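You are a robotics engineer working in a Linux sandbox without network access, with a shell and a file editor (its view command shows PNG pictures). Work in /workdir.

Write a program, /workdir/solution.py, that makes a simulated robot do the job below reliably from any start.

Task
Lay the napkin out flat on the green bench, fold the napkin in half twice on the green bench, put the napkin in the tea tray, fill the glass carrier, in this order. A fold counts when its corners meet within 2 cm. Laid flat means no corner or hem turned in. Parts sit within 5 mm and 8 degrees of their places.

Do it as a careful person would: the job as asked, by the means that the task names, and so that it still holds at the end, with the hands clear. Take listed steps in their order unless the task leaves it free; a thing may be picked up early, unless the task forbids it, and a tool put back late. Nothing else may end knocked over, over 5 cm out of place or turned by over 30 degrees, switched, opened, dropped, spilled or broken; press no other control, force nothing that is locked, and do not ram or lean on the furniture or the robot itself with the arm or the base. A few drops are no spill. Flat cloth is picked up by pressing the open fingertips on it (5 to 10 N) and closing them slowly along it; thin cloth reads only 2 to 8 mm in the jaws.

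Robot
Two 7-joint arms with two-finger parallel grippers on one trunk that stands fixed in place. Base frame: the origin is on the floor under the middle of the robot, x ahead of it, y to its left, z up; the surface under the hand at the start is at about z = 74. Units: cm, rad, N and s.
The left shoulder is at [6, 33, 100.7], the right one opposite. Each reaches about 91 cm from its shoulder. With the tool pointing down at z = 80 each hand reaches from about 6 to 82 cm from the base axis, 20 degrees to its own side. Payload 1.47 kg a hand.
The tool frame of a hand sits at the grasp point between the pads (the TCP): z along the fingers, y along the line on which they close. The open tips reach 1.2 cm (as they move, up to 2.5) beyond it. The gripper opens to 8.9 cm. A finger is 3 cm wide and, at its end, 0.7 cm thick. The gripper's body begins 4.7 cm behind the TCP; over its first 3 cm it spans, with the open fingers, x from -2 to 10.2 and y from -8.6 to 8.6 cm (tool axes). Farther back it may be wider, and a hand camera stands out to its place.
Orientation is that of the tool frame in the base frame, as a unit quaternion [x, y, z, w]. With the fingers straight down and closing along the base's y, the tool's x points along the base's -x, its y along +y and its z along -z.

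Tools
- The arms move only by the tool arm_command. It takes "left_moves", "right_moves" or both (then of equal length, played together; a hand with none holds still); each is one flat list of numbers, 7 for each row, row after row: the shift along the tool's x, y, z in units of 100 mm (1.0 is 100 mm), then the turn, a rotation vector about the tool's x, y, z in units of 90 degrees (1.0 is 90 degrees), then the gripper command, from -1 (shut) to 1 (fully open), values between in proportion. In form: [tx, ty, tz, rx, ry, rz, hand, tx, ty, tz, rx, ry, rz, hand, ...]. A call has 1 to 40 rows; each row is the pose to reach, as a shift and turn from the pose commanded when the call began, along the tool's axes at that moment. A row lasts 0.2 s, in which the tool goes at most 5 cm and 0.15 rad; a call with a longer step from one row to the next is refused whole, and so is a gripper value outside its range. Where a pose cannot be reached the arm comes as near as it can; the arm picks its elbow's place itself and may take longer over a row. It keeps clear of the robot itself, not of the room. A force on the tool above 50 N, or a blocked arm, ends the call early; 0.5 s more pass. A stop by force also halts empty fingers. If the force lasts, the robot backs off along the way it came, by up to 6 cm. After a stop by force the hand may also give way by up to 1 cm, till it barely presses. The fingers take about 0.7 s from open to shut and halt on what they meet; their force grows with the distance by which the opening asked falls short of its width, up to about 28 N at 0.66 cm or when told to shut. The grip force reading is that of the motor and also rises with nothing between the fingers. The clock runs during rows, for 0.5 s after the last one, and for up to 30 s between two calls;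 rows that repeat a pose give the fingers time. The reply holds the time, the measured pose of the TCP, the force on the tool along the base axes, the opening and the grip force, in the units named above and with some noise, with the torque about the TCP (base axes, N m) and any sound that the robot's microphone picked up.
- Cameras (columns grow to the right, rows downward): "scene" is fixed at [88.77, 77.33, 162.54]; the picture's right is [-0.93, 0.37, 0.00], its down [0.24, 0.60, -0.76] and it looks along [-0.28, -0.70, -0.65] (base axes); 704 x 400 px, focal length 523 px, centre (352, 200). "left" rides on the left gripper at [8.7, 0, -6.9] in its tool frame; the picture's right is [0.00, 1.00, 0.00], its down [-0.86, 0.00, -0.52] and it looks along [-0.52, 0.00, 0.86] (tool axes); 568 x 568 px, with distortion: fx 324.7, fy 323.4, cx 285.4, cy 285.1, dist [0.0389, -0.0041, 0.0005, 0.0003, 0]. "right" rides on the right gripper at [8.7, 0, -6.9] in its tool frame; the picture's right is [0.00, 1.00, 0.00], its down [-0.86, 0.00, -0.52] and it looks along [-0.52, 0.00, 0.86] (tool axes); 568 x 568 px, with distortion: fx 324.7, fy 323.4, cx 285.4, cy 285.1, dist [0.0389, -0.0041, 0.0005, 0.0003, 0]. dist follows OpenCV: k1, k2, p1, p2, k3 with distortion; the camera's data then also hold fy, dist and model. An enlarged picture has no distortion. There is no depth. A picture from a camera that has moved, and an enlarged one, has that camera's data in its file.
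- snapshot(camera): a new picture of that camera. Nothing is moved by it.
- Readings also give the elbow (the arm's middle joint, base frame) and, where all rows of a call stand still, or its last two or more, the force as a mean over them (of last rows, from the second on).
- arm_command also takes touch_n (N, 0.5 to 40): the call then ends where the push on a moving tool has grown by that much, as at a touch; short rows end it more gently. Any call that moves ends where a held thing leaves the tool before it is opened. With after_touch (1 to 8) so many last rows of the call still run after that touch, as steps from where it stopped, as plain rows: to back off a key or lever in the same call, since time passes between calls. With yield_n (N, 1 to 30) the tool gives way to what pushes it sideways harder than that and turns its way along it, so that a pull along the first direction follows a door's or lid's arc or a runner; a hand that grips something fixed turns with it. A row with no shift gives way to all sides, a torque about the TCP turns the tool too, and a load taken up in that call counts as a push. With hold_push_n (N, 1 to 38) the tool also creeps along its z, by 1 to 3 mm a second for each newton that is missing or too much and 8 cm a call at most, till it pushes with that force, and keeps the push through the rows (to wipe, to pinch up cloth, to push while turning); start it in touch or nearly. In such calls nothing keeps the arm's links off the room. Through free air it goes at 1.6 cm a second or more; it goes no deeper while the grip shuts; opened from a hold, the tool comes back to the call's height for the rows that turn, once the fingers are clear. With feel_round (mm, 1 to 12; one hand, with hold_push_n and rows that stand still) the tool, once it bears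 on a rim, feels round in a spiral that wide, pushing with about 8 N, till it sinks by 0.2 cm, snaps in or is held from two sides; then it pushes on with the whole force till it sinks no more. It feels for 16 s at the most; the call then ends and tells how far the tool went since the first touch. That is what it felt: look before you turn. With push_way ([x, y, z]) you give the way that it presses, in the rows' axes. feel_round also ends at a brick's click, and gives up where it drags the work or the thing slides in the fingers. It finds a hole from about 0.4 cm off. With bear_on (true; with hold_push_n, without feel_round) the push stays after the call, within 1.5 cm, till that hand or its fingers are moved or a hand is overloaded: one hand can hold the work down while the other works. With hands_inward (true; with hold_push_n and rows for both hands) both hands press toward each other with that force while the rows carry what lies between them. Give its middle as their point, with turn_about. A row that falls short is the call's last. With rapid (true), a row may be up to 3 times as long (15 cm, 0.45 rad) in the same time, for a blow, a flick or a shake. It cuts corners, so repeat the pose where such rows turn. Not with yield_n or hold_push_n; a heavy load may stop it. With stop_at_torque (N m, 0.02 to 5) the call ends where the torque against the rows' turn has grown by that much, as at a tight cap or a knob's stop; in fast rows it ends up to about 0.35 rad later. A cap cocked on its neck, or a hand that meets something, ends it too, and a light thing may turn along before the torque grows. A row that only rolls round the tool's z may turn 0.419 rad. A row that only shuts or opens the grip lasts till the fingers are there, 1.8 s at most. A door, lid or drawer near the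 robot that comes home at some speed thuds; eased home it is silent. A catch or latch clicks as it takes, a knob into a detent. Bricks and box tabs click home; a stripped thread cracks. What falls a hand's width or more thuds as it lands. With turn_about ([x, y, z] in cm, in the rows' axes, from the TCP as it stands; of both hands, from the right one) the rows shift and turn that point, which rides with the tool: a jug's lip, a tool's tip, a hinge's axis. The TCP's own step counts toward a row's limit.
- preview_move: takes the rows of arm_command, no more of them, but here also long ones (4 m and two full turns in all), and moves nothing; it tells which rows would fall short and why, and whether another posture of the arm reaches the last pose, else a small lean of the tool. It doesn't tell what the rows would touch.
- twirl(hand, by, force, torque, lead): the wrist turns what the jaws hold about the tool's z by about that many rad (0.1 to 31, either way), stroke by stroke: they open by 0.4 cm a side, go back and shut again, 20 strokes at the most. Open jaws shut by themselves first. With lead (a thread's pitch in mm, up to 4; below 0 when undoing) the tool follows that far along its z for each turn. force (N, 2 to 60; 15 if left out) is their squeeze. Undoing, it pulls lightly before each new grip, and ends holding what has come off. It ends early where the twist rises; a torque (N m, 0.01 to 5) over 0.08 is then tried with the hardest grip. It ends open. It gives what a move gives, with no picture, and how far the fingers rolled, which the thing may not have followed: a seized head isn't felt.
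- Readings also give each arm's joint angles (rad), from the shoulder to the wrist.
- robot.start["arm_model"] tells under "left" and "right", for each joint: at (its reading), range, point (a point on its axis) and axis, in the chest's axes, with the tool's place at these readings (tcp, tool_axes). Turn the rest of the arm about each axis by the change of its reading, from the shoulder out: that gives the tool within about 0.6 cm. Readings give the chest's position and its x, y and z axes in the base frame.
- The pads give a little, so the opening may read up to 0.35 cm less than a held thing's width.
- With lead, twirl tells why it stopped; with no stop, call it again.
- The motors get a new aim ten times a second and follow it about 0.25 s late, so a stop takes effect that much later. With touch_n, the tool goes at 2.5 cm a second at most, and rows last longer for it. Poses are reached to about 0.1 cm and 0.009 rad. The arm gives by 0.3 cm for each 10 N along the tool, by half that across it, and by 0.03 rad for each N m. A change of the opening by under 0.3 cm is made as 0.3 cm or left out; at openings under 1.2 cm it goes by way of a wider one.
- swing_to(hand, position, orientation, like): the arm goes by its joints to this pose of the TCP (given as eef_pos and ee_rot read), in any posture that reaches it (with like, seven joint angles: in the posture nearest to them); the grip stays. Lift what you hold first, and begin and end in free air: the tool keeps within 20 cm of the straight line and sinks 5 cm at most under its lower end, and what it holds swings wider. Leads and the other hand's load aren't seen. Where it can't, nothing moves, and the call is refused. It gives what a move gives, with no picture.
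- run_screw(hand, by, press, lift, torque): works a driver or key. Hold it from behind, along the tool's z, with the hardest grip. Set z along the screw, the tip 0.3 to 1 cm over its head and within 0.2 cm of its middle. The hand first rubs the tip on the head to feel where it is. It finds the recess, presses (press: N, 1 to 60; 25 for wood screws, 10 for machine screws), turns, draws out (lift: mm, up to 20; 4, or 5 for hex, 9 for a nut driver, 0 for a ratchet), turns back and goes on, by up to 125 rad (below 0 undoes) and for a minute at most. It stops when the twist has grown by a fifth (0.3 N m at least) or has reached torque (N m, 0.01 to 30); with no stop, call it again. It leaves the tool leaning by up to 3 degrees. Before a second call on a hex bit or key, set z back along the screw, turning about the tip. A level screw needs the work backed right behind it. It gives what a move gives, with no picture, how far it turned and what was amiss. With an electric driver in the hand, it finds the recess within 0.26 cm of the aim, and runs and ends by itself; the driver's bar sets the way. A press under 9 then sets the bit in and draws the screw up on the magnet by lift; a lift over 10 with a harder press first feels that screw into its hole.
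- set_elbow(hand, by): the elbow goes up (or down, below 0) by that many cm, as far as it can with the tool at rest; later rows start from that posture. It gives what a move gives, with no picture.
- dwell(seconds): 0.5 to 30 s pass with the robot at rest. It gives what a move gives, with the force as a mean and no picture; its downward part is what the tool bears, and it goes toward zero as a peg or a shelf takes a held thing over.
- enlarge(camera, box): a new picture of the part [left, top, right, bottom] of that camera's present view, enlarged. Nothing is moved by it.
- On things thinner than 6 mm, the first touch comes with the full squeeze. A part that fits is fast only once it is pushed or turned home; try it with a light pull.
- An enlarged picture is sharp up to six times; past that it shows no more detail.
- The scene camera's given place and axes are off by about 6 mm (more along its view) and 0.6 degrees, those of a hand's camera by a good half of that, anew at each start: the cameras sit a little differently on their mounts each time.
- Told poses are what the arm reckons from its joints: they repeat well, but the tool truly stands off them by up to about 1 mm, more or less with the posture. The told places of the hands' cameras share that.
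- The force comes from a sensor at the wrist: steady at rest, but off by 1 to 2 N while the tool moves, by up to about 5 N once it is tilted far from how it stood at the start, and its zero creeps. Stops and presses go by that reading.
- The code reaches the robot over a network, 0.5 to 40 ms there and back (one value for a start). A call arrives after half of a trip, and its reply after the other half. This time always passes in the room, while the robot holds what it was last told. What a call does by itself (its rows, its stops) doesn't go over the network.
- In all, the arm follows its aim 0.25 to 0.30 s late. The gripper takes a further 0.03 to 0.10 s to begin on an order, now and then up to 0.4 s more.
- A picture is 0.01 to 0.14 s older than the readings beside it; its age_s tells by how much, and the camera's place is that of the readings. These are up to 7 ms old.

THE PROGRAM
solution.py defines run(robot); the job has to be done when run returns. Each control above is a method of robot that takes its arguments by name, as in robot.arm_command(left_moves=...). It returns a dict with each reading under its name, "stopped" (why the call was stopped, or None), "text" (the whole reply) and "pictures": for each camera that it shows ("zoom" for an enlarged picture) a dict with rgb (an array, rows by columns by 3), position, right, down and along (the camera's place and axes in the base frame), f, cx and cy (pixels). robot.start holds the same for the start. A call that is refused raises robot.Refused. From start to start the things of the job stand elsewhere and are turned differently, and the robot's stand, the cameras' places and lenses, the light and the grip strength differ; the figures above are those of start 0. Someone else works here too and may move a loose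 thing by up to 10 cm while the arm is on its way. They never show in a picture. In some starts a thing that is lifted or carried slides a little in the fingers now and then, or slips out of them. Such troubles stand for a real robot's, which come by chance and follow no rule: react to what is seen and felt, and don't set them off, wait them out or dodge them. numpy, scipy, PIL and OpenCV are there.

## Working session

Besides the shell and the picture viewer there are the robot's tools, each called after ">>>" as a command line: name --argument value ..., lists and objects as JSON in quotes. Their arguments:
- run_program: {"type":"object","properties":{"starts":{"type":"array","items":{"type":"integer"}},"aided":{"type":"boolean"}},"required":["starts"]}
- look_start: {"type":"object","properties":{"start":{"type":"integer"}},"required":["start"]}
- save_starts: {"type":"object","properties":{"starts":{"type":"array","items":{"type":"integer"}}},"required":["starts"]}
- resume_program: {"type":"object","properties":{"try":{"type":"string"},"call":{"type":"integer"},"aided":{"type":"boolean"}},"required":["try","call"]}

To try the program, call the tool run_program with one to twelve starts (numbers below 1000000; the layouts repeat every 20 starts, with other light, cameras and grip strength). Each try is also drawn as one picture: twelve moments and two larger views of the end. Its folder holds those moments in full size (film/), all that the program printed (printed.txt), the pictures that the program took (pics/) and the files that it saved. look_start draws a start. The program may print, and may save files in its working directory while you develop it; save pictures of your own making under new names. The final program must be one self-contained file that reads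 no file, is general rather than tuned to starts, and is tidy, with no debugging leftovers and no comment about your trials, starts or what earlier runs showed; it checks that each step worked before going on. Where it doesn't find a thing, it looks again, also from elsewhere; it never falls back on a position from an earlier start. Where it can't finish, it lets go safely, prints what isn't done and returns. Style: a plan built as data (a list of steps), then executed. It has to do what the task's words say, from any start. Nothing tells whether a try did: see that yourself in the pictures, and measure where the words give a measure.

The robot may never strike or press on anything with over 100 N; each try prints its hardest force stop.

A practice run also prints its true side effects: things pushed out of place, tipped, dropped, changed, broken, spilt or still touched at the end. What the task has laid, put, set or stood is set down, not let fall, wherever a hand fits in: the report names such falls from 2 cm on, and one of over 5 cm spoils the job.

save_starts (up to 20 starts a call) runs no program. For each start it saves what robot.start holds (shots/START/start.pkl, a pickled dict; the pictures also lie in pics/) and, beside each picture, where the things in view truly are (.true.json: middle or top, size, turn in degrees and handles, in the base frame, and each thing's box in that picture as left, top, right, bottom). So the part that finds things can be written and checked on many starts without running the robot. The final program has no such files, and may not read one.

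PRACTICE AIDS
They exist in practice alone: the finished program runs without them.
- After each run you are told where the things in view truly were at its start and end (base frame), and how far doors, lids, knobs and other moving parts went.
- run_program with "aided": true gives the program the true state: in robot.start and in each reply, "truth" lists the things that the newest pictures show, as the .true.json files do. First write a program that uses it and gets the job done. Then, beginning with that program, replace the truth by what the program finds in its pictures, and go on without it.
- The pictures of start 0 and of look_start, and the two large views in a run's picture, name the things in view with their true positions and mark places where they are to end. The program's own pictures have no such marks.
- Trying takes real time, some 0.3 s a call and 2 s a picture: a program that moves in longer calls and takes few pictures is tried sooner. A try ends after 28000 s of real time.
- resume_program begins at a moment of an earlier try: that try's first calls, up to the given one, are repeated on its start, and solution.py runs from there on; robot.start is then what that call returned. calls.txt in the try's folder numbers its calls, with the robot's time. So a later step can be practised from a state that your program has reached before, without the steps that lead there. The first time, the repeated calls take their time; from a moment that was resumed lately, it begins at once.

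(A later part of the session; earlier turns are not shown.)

View /workdir/viz/a.jpg

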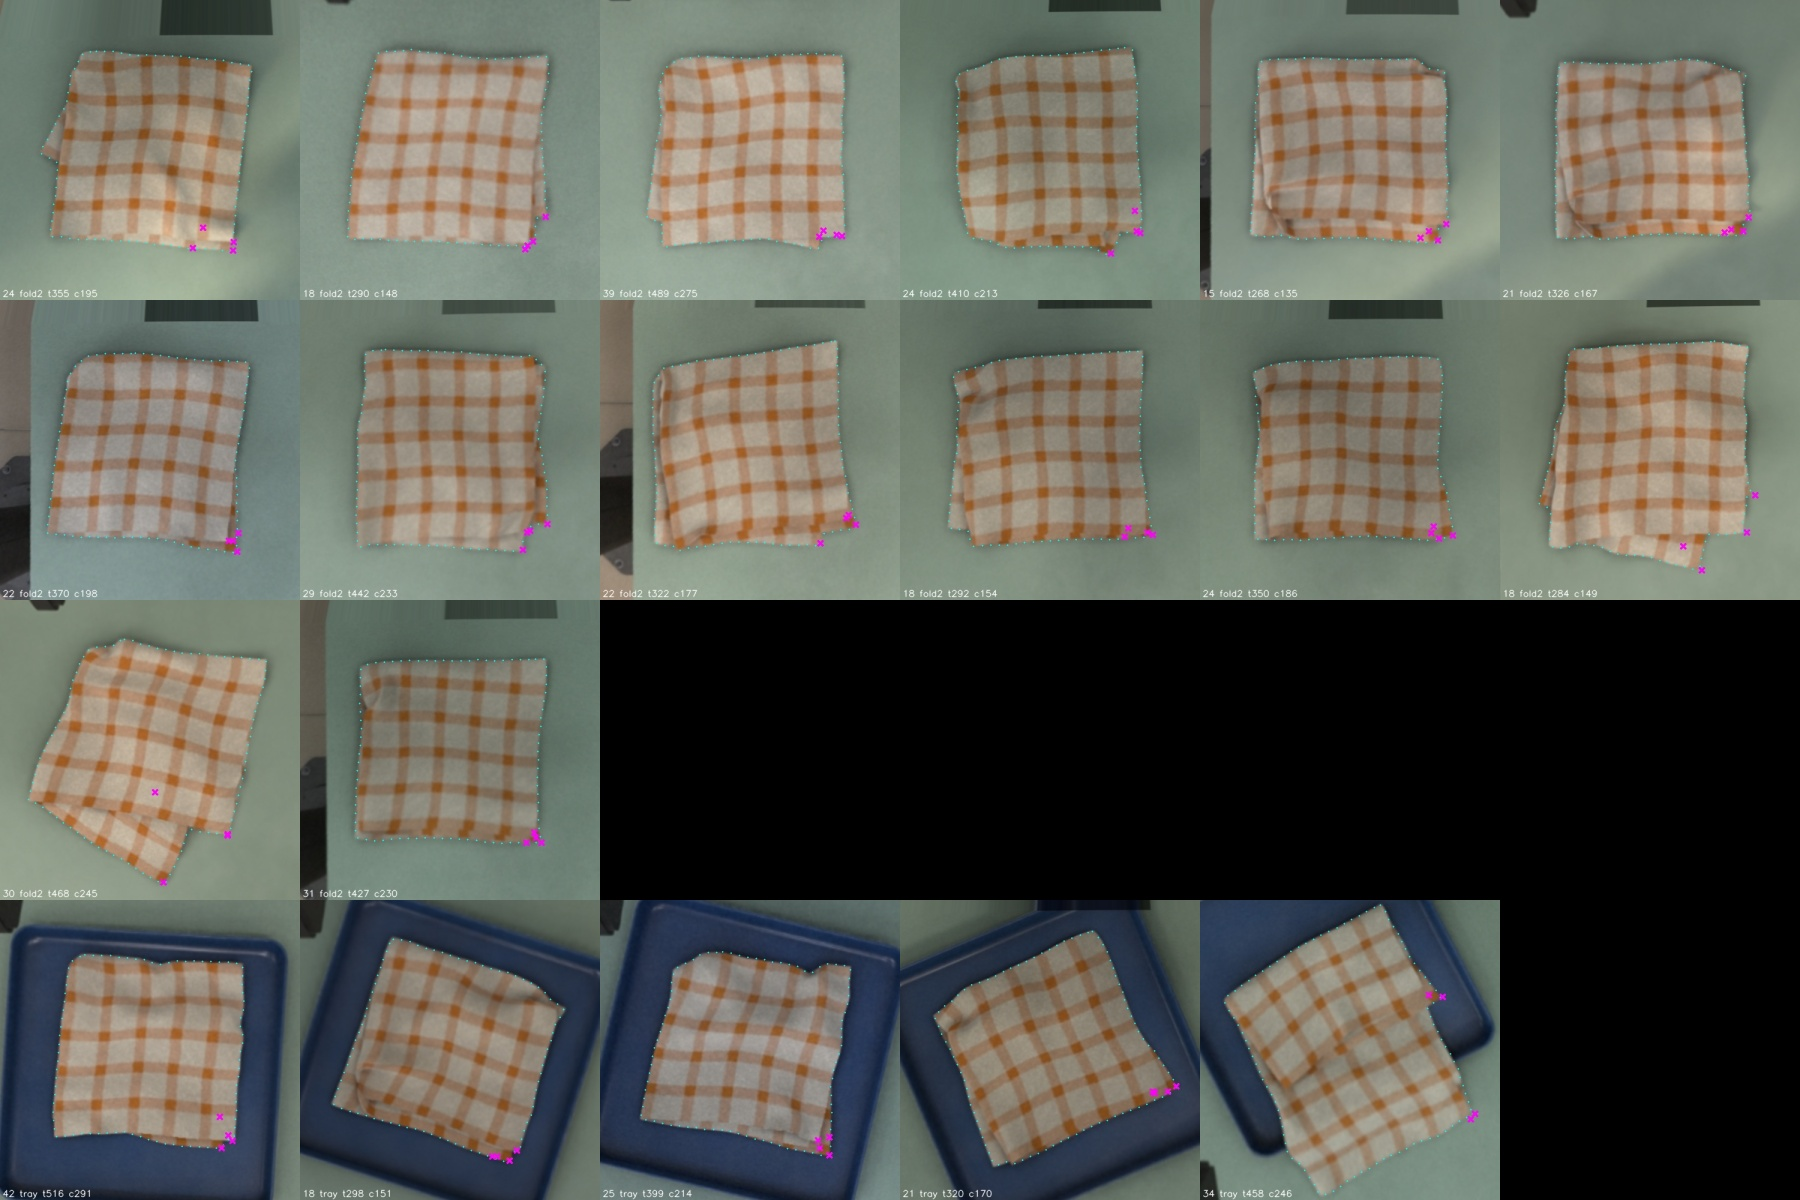

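```bash
cd /workdir && python3 dev/f1.py 'runs/076*' | cut -c1-200; cat > dev/f4.py <<'EOF'
# stages of fold 2, corners labelled To Ti Bi Bo from the FLAT line; along = toward the free ends (+y), across = +x
import sys,re,glob,numpy as np,ast
np.set_printoptions(precision=1,suppress=True,linewidth=200,floatmode='fixed',sign=' ')
def C_of(l):
    m=re.search(r'\[\[.*?\]\]',l); return np.array(ast.literal_eval(m.group(0)))
for d in sorted(sum([glob.glob(g) for g in sys.argv[1:]],[])):
    o=None;st={}
    for l in open(d+'/log.txt'):
        w=l.split()
        if len(w)<2: continue
        if w[1]=='EXP': exp=re.findall(r'shift\d: ([-\d.]+)',l)
        if w[1]=='FLAT':
            C=C_of(l)[:,:2]; C=C-C.mean(0); o=[(C@v).argmax() for v in ((1,1),(-1,1),(-1,-1),(1,-1))]; st={}; n=0
        if o is None or '[[' not in l: continue
        if w[1]=='hung' and w[2]=='way': way=float(w[3])
        if w[1] in('fold1','gathered','shut','hung','landed','fold2','up','tray') and 'pairs' in l:
            C=C_of(l[l.index('call'):])[o]
            if w[1]=='fold1': print(d[5:],w[0],exp,'fold1 in-out L',(C[1]-C[0])[:2],'R',(C[2]-C[3])[:2]); n=1; C1=C
            elif n and w[1] in('gathered','shut'): print('     %-8s'%w[1],'L',(C[1]-C[0])[:2],'R',(C[2]-C[3])[:2],'moved To',(C[0]-C1[0])[:2],'Bo',(C[3]-C1[3])[:2],l[l.index(w[1])+len(w[1]):l.index('call')])
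            elif n and w[1] in ('hung','up'): print('     %-8s'%w[1],'z',C[:,2]-C[0,2],'x',C[:,0]-C[0,0],'y',C[:,1]-C[0,1])
            elif n:
                u=np.array([np.cos(np.radians(way+180)),np.sin(np.radians(way+180))]); v=np.array([u[1],-u[0]]); P=(C-C[0])[:,:2]
                print('     %-8s'%w[1],'along',P@u,'across',P@v,'gap',l.split('pairs')[1].split()[-1].strip(']'))
        if w[1]=='UNFOLD': o=None
EOF
python3 dev/f4.py 'runs/076*'
```

```text
076_start122 216 lays 1 fl=2 nl=3 skew 0.3 hung [ 0.2 -0.7  2.3  4.5] land [ 0.  -0.1  2.1  3.1] end [ 0.  -0.1  2.2  2.8] shift1: 0.25, shift2: -0.15
076_start122 321 lays 2 fl=2 nl=3 skew 0.5 hung [ 0.  -0.2  0.1  0.7] land [ 0.1 -0.4 -0.1  0.2] end [ 0.1 -0.4 -0.1  0.2] shift1: 0.25, shift2: 0.1
076_start125 257 lays 2 fl=2 nl=3 skew -0.6 hung [ 0.3  0.7 -0.2  0.8] land [0.1 0.4 0.1 0.9] end [0.2 0.4 0.1 0.9] shift1: 0.25, shift2: -0.15
076_start128 250 lays 1 fl=2 nl=3 skew 0.2 hung [ 1.1 -0.4 -0.5  3.7] land [ 0.5 -0.7 -0.5  3.7] end [ 0.5 -1.2 -1.6  3.2] shift1: 0.25, shift2: -0.15
076_start128 451 lays 5 fl=2 nl=3 skew -0.9 hung [1.2 0.6 1.8 2.9] land [ 0.8  0.4 -1.6  1.1] end [ 0.8  0.6 -1.6  1.1] shift1: 0.25, shift2: 0.1
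076_start129 260 lays 1 fl=3 nl=0 skew -0.3 hung [ 1.8 -1.2  2.6 -0.5] land [ 2.4 -0.8 -0.1 -1.1] end [ 2.3 -0.9  0.  -1.1] shift1: 0.25, shift2: 0.1
076_start129 374 lays 2 fl=3 nl=0 skew -0.9 hung [ 2.3 -0.3  0.3 -0.1] land [ 2.4 -0.7 -0.3 -0.2] end [ 2.5 -0.8 -0.3 -0.1] shift1: 0.25, shift2: -0.15
076_start131 235 lays 1 fl=3 nl=0 skew 0.0 hung [ 1.  -1.8  3.  -0.5] land [-0.9 -1.  -0.1 -0.5] end [-0.9 -1.  -0.1 -0.6] shift1: 0.25, shift2: 0.1
076_start132 334 lays 2 fl=2 nl=3 skew -0.8 hung [0.6 0.3 0.9 1.2] land [ 0.1  0.3 -0.2  1.1] end [-0.   0.2 -0.2  1.1] shift1: 0.25, shift2: 0.1
076_start134 406 lays 5 fl=1 nl=2 skew 0.3 hung [-0.3 -1.2  0.4 -0.8] land [-0.6 -1.1  0.8 -0.6] end [-0.6 -1.1  0.9 -0.5] shift1: 0.25, shift2: 0.1
076_start136 281 lays 2 fl=3 nl=0 skew -0.1 hung [ 2.1 -1.2  0.2  0.1] land [-0.1 -0.7 -0.3 -0. ] end [-0.1 -0.7 -0.3 -0. ] shift1: 0.25, shift2: 0.1
076_start137 256 lays 1 fl=3 nl=0 skew -0.8 hung [ 0.5 -0.5  0.9 -0.6] land [-0.2 -0.3 -0.1 -0.2] end [-0.1 -0.3 -0.1 -0.2] shift1: 0.25, shift2: -0.15
076_start139 243 lays 2 fl=2 nl=3 skew 0.0 hung [ 1.1 -0.4  1.5  1.5] land [ 0.1 -0.1  0.5  0.9] end [ 0.1 -0.1  0.4  0.9] shift1: 0.25, shift2: -0.15
076_start139 424 lays 3 fl=3 nl=0 skew -0.5 hung [2.  0.1 0.1 0.4] land [ 0.  -0.2  0.3  0.4] end [ 0.  -0.2  0.3  0.4] shift1: 0.25, shift2: 0.1
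076_start140 389 lays 3 fl=3 nl=0 skew -0.3 hung [-0.1 -0.8  0.1 -0.5] land [-0.2 -0.2  0.2  0. ] end [-0.2 -0.2  0.3  0. ] shift1: 0.25, shift2: -0.15
076_start122 216 ['0.25', '-0.15'] fold1 in-out L [ 0.0  0.1] R [-2.2 -2.8]
076_start122 321 ['0.25', '0.1'] fold1 in-out L [-0.1  0.4] R [ 0.1 -0.2]
     gathered L [-0.1  0.5] R [ 0.1 -0.5] moved To [-0.1 -2.3] Bo [ 0.3  2.7]  [(1.68, 10.9), (1.76, 10.5)] 
     shut     L [-0.1  0.5] R [ 0.0 -1.1] moved To [-0.3 -2.7] Bo [-0.2  3.0]  [0.76, 0.28] 
     hung     z [ 0.0 -0.6 -2.1 -0.4] x [ 0.0  0.7 -1.0 -0.9] y [ 0.0  0.3 -2.5 -3.2]
     landed   along [ 0.0  0.8  0.8 -1.3] across [ 0.0 -0.1 -3.5 -2.9] gap 3.61
     fold2    along [ 0.0  0.8  0.5 -1.4] across [ 0.0 -0.1 -3.8 -2.9] gap 3.85
076_start125 257 ['0.25', '-0.15'] fold1 in-out L [-0.2 -0.4] R [-0.1 -0.9]
     gathered L [ 0.0 -0.2] R [-0.2 -1.2] moved To [-0.2 -2.5] Bo [ 0.9  3.2]  [(1.73, 10.3), (1.79, 9.1)] 
     shut     L [ 0.1 -0.1] R [-0.3 -1.5] moved To [-1.0 -3.1] Bo [ 0.2  3.7]  [0.24, 0.67] 
     hung     z [ 0.0 -0.2  0.2  2.1] x [ 0.0  0.2  1.3  2.6] y [ 0.0 -0.1 -1.2 -1.0]
     landed   along [ 0.0  0.3 -0.3 -2.6] across [ 0.0 -0.2  0.5  1.7] gap 3.49
     fold2    along [ 0.0  0.3 -0.4 -2.7] across [ 0.0 -0.2  0.5  1.7] gap 3.59
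076_start128 250 ['0.25', '-0.15'] fold1 in-out L [-0.5  1.2] R [ 1.6 -3.2]
076_start128 451 ['0.25', '0.1'] fold1 in-out L [-0.8 -0.6] R [ 1.6 -1.1]
     gathered L [-0.4 -0.5] R [ 1.6 -1.1] moved To [ 0.3 -2.4] Bo [ 0.7  2.8]  [(1.68, 9.4), (1.85, 8.9)] 
     shut     L [-0.6 -0.2] R [ 0.9 -1.8] moved To [ 0.2 -3.0] Bo [ 0.4  2.8]  [0.28, 0.28] 
     hung     z [ 0.0  0.4 -2.4  0.5] x [ 0.0 -0.3 -1.7 -1.7] y [ 0.0 -0.6 -2.7 -3.6]
     landed   along [ 0.0 -0.3  0.0 -0.7] across [ 0.0 -0.4 -2.1 -1.7] gap 2.18
     fold2    along [ 0.0 -0.1  0.1 -0.5] across [ 0.0 -0.5 -2.1 -1.7] gap 2.19
     gathered L [-0.5  0.1] R [-0.4  0.6] moved To [  0.6 -10.3] Bo [-0.2 22.9]  [(2.07, 14.8)] 
     shut     L [-0.5 -0.1] R [-0.3  0.6] moved To [  0.0 -11.1] Bo [-0.8 21.5]  [0.87] 
     up       z [ 0.0 -0.3 -1.4  0.5] x [ 0.0 -0.1 -1.2 -0.8] y [ 0.0 -0.5 -3.2 -2.0]
     landed   along [ 0.0 -0.4  0.9 -2.1] across [ 0.0 -0.5 -1.1 -1.3] gap 3.01
     tray     along [ 0.0 -0.5  0.7 -2.2] across [ 0.0 -0.4 -1.0 -1.2] gap 2.91
076_start129 260 ['0.25', '0.1'] fold1 in-out L [-2.3  0.9] R [ 0.0  1.1]
076_start129 374 ['0.25', '-0.15'] fold1 in-out L [-2.5  0.8] R [ 0.3  0.1]
     gathered L [-2.4  0.8] R [ 0.3  0.2] moved To [ 0.0 -2.5] Bo [ 0.4  2.5]  [(1.68, 9.4), (1.84, 10.5)] 
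     shut     L [-2.6  1.1] R [ 0.2  0.1] moved To [ 0.1 -2.7] Bo [-0.4  2.7]  [0.24, 0.27] 
     hung     z [ 0.0 -1.5 -0.2  0.6] x [ 0.0 -2.3  0.4  0.2] y [ 0.0 -0.1 -3.1 -3.8]
     landed   along [ 0.0  1.5 -0.3 -2.2] across [ 0.0 -2.9 -0.3 -0.2] gap 4.58
     fold2    along [ 0.0  1.9 -0.2 -2.1] across [ 0.0 -2.7 -0.3 -0.5] gap 4.57
076_start131 235 ['0.25', '0.1'] fold1 in-out L [ 0.9  1.0] R [ 0.1  0.6]
     gathered L [ 0.9  1.0] R [-0.1  0.4] moved To [ 0.5 -2.4] Bo [ 0.7  2.6]  [(1.6, 9.4), (1.8, 8.1)] 
     shut     L [ 0.7  1.3] R [-0.3  0.1] moved To [ 0.9 -3.4] Bo [ 0.2  3.2]  [0.56, 0.28] 
     hung     z [ 0.0 -1.8 -1.6 -1.2] x [ 0.0  0.4 -1.3 -0.6] y [ 0.0 -2.3 -4.1 -5.0]
     landed   along [ 0.0  1.5  1.2  0.6] across [ 0.0 -0.7 -2.4 -1.6] gap 2.69
     fold2    along [ 0.0  1.5  1.3  0.7] across [ 0.0 -0.8 -2.4 -1.6] gap 2.74
     gathered L [-0.7  1.5] R [-0.8  0.6] moved To [  1.8 -10.7] Bo [  0.1  23.5]  [(1.8, 12.6)] 
     shut     L [-0.6  1.4] R [-0.7  0.7] moved To [  1.5 -10.5] Bo [-0.2 23.5]  [1.04] 
     up       z [ 0.0 -1.5 -2.2 -2.9] x [ 0.0 -0.4 -2.0 -2.2] y [ 0.0 -0.2 -1.1 -1.3]
     landed   along [ 0.0  0.7  0.5  0.5] across [ 0.0 -0.4 -1.9 -1.6] gap 1.97
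     tray     along [ 0.0  1.0  0.6  0.6] across [ 0.0 -0.7 -2.3 -1.9] gap 2.4
     gathered L [-0.7  0.9] R [-0.4  0.0] moved To [  9.2 -42.6] Bo [ 7.2 -8.5]  [(1.8, 14.1)] 
     shut     L [-0.6  0.9] R [-0.5  0.0] moved To [  8.6 -42.3] Bo [ 6.8 -8.2]  [0.44] 
     up       z [ 0.0 -1.5 -1.9 -1.7] x [ 0.0 -0.4 -1.9 -1.1] y [ 0.0 -0.2 -1.4 -1.7]
     landed   along [ 0.0  1.2  1.3  0.9] across [ 0.0 -0.5 -2.2 -1.5] gap 2.57
     fold2    along [ 0.0  1.3  1.4  1.1] across [ 0.0 -0.5 -2.2 -1.6] gap 2.62
076_start132 334 ['0.25', '0.1'] fold1 in-out L [ 0.0 -0.2] R [ 0.2 -1.1]
     gathered L [ 0.0 -0.2] R [ 0.3 -1.2] moved To [-0.7 -2.3] Bo [ 0.4  3.2]  [(1.67, 10.0), (1.76, 8.1)] 
     shut     L [-0.1  0.0] R [ 0.3 -1.4] moved To [-0.8 -2.8] Bo [-1.0  3.2]  [0.27, 0.32] 
     hung     z [ 0.0  0.2 -1.0  0.8] x [ 0.0  1.3  1.1  0.7] y [ 0.0 -0.3 -2.9 -3.8]
     landed   along [ 0.0  0.0  0.7 -1.2] across [ 0.0  0.6  0.2  0.2] gap 1.9
     fold2    along [ 0.0  0.0  1.0 -0.7] across [ 0.0  0.4  0.8  0.9] gap 1.71
     gathered L [ 0.4  0.0] R [-0.1  1.8] moved To [ -2.1 -10.3] Bo [-0.6 22.0]  [(1.97, 12.2)] 
     shut     L [ 1.6 -0.1] R [-0.1  1.8] moved To [ -3.4 -10.8] Bo [-0.6 21.4]  [0.84] 
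     up       z [ 0.0 -1.3 -2.2 -0.7] x [ 0.0  0.1  1.1  0.7] y [ 0.0 -0.8 -1.2 -1.7]
     landed   along [ 0.0  0.7  1.5 -0.2] across [ 0.0  0.2  1.1  1.1] gap 2.02
     tray     along [ 0.0  0.7  1.4 -0.3] across [ 0.0  0.2  1.1  1.1] gap 1.91
076_start134 406 ['0.25', '0.1'] fold1 in-out L [ 0.6  1.1] R [-0.9  0.5]
     gathered L [ 0.6  1.2] R [-0.9  0.5] moved To [ 0.2 -2.4] Bo [ 1.2  2.7]  [(1.61, 10.8), (1.85, 9.9)] 
     shut     L [ 0.5  1.2] R [-0.9  0.3] moved To [-0.4 -2.6] Bo [ 1.4  3.4]  [0.29, 0.29] 
     hung     z [ 0.0 -1.9 -0.7 -0.7] x [ 0.0  0.1  1.7  3.2] y [ 0.0  0.3 -1.4 -1.4]
     landed   along [ 0.0  1.6 -0.1 -0.7] across [ 0.0 -0.6  0.6  2.2] gap 3.68
     fold2    along [ 0.0  1.6 -0.2 -0.7] across [ 0.0 -0.5  0.3  1.9] gap 3.38
076_start136 281 ['0.25', '0.1'] fold1 in-out L [ 0.2  0.7] R [ 0.3  0.0]
     gathered L [ 0.2  0.7] R [ 0.4  0.0] moved To [-0.5 -2.4] Bo [ 0.6  2.4]  [(1.86, 11.8), (1.75, 8.5)] 
     shut     L [ 0.2  0.6] R [-0.1 -0.3] moved To [-0.7 -2.6] Bo [ 0.0  2.9]  [0.57, 0.19] 
     hung     z [ 0.0 -0.9 -2.3 -0.8] x [ 0.0  0.6 -2.9 -0.2] y [ 0.0 -0.4 -0.8 -1.2]
     landed   along [ 0.0  0.9  2.0  0.2] across [ 0.0  0.5 -3.1 -0.2] gap 3.76
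     fold2    along [ 0.0  1.0  2.2  0.3] across [ 0.0  0.6 -2.9 -0.2] gap 3.72
076_start137 256 ['0.25', '-0.15'] fold1 in-out L [ 0.1  0.3] R [ 0.1  0.2]
     gathered L [ 0.1  0.3] R [ 0.1  0.2] moved To [-0.3 -2.2] Bo [ 0.8  2.9]  [(1.8, 9.5), (1.76, 8.0)] 
     shut     L [ 0.0  0.2] R [ 0.2  0.2] moved To [ 0.7 -3.3] Bo [-0.1  2.6]  [0.77, 0.29] 
     hung     z [ 0.0 -0.1 -0.1  0.0] x [ 0.0  1.0 -0.6 -0.7] y [ 0.0  0.1 -2.6 -3.9]
     landed   along [ 0.0  0.2  0.2 -0.6] across [ 0.0  0.5 -2.0 -1.7] gap 2.5
     fold2    along [ 0.0  0.2  0.3 -0.5] across [ 0.0  0.5 -2.1 -1.8] gap 2.61
     gathered L [ 0.5  0.1] R [-0.2  0.8] moved To [  1.0 -10.5] Bo [  0.4  22.9]  [(1.85, 11.4)] 
     shut     L [ 0.6  0.0] R [-0.2  0.6] moved To [  0.9 -11.3] Bo [  0.5  22.3]  [0.44] 
     up       z [ 0.0  0.5  0.0  0.1] x [ 0.0  1.0 -1.2 -1.3] y [ 0.0  0.1 -1.3 -2.4]
     landed   along [ 0.0 -0.8 -0.1 -0.2] across [ 0.0  0.8 -1.2 -1.4] gap 2.28
     tray     along [ 0.0 -0.5  0.1 -0.0] across [ 0.0  0.8 -1.2 -1.4] gap 2.26
     gathered L [ 0.7 -0.6] R [ 0.2  0.1] moved To [  8.1 -48.9] Bo [  7.9 -15.1]  [(1.87, 14.0)] 
     shut     L [ 0.8 -0.7] R [ 0.1  0.0] moved To [  7.8 -48.7] Bo [  7.9 -14.9]  [0.68] 
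     up       z [ 0.0  0.6  0.5  0.4] x [ 0.0  1.5 -0.9 -1.2] y [ 0.0 -0.6 -0.9 -1.4]
     landed   along [ 0.0 -0.6 -0.9 -1.7] across [ 0.0  1.7 -0.3 -0.0] gap 2.06
     fold2    along [ 0.0 -0.3 -0.5 -1.1] across [ 0.0  1.3 -0.7 -0.5] gap 2.01
076_start139 243 ['0.25', '-0.15'] fold1 in-out L [-0.1  0.1] R [-0.4 -0.9]
     gathered L [-0.1  0.2] R [-0.3 -1.4] moved To [ 0.0 -2.4] Bo [ 0.8  3.1]  [(1.72, 9.6), (1.76, 8.8)] 
     shut     L [-0.1  0.2] R [-0.5 -1.7] moved To [ 0.4 -2.9] Bo [ 0.0  3.5]  [0.27, 0.86] 
     hung     z [ 0.0 -2.5 -2.0  1.5] x [ 0.0 -3.3 -5.2 -0.4] y [ 0.0 -4.0 -6.3 -2.6]
     landed   along [ 0.0  3.0  0.7 -3.7] across [ 0.0 -4.8 -6.2  0.7] gap 8.62
     fold2    along [ 0.0  3.4  1.2 -3.5] across [ 0.0 -4.3 -5.9  0.9] gap 8.6
076_start139 424 ['0.25', '0.1'] fold1 in-out L [ 0.0  0.2] R [-0.3 -0.4]
     gathered L [ 0.0  0.2] R [-0.5 -0.6] moved To [-0.7 -2.3] Bo [-0.2  2.5]  [(1.79, 9.2), (1.79, 9.4)] 
     shut     L [-0.4  0.7] R [-1.0 -1.2] moved To [-1.4 -2.7] Bo [-1.4  2.5]  [0.62, 0.2] 
     hung     z [ 0.0 -2.4 -2.4 -0.2] x [ 0.0 -3.2 -7.0 -0.7] y [ 0.0 -0.3 -6.4 -1.1]
     landed   along [ 0.0  4.3 -4.1 -0.2] across [ 0.0 -6.4 -6.9 -0.2] gap 8.44
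     fold2    along [ 0.0  4.5 -3.9  0.1] across [ 0.0 -6.0 -6.8 -0.0] gap 8.46
076_start140 389 ['0.25', '-0.15'] fold1 in-out L [ 0.2  0.2] R [-0.3  0.0]
     gathered L [ 0.2  0.2] R [-0.2  0.0] moved To [-0.2 -2.5] Bo [ 0.3  2.6]  [(1.68, 11.4), (1.75, 8.4)] 
     shut     L [ 0.3  0.2] R [-0.2  0.0] moved To [ 0.2 -3.0] Bo [-0.4  2.7]  [0.33, 0.33] 
     hung     z [ 0.0 -0.3  0.0  0.1] x [ 0.0  0.7 -0.5 -0.3] y [ 0.0 -0.2 -1.0 -1.0]
     landed   along [ 0.0  0.3  0.2 -0.8] across [ 0.0  0.5 -1.1 -0.3] gap 1.6
     fold2    along [ 0.0  0.4  0.4 -0.5] across [ 0.0  0.5 -0.9 -0.2] gap 1.4
     gathered L [ 0.7  0.6] R [-0.8  0.9] moved To [ -0.9 -10.6] Bo [-0.8 22.9]  [(1.75, 11.6)] 
     shut     L [ 0.9  0.9] R [-0.8  0.8] moved To [ -1.1 -11.2] Bo [-0.8 22.8]  [1.07] 
     up       z [ 0.0 -0.9 -4.0 -3.9] x [ 0.0  1.5  0.1  0.8] y [ 0.0 -1.4  2.1  1.6]
     landed   along [  0.0   0.0  11.2  10.7] across [ 0.0  1.4  3.5  3.9] gap 11.71
     tray     along [  0.0   0.2  11.7  11.2] across [ 0.0  1.3  3.7  4.1] gap 12.25
```

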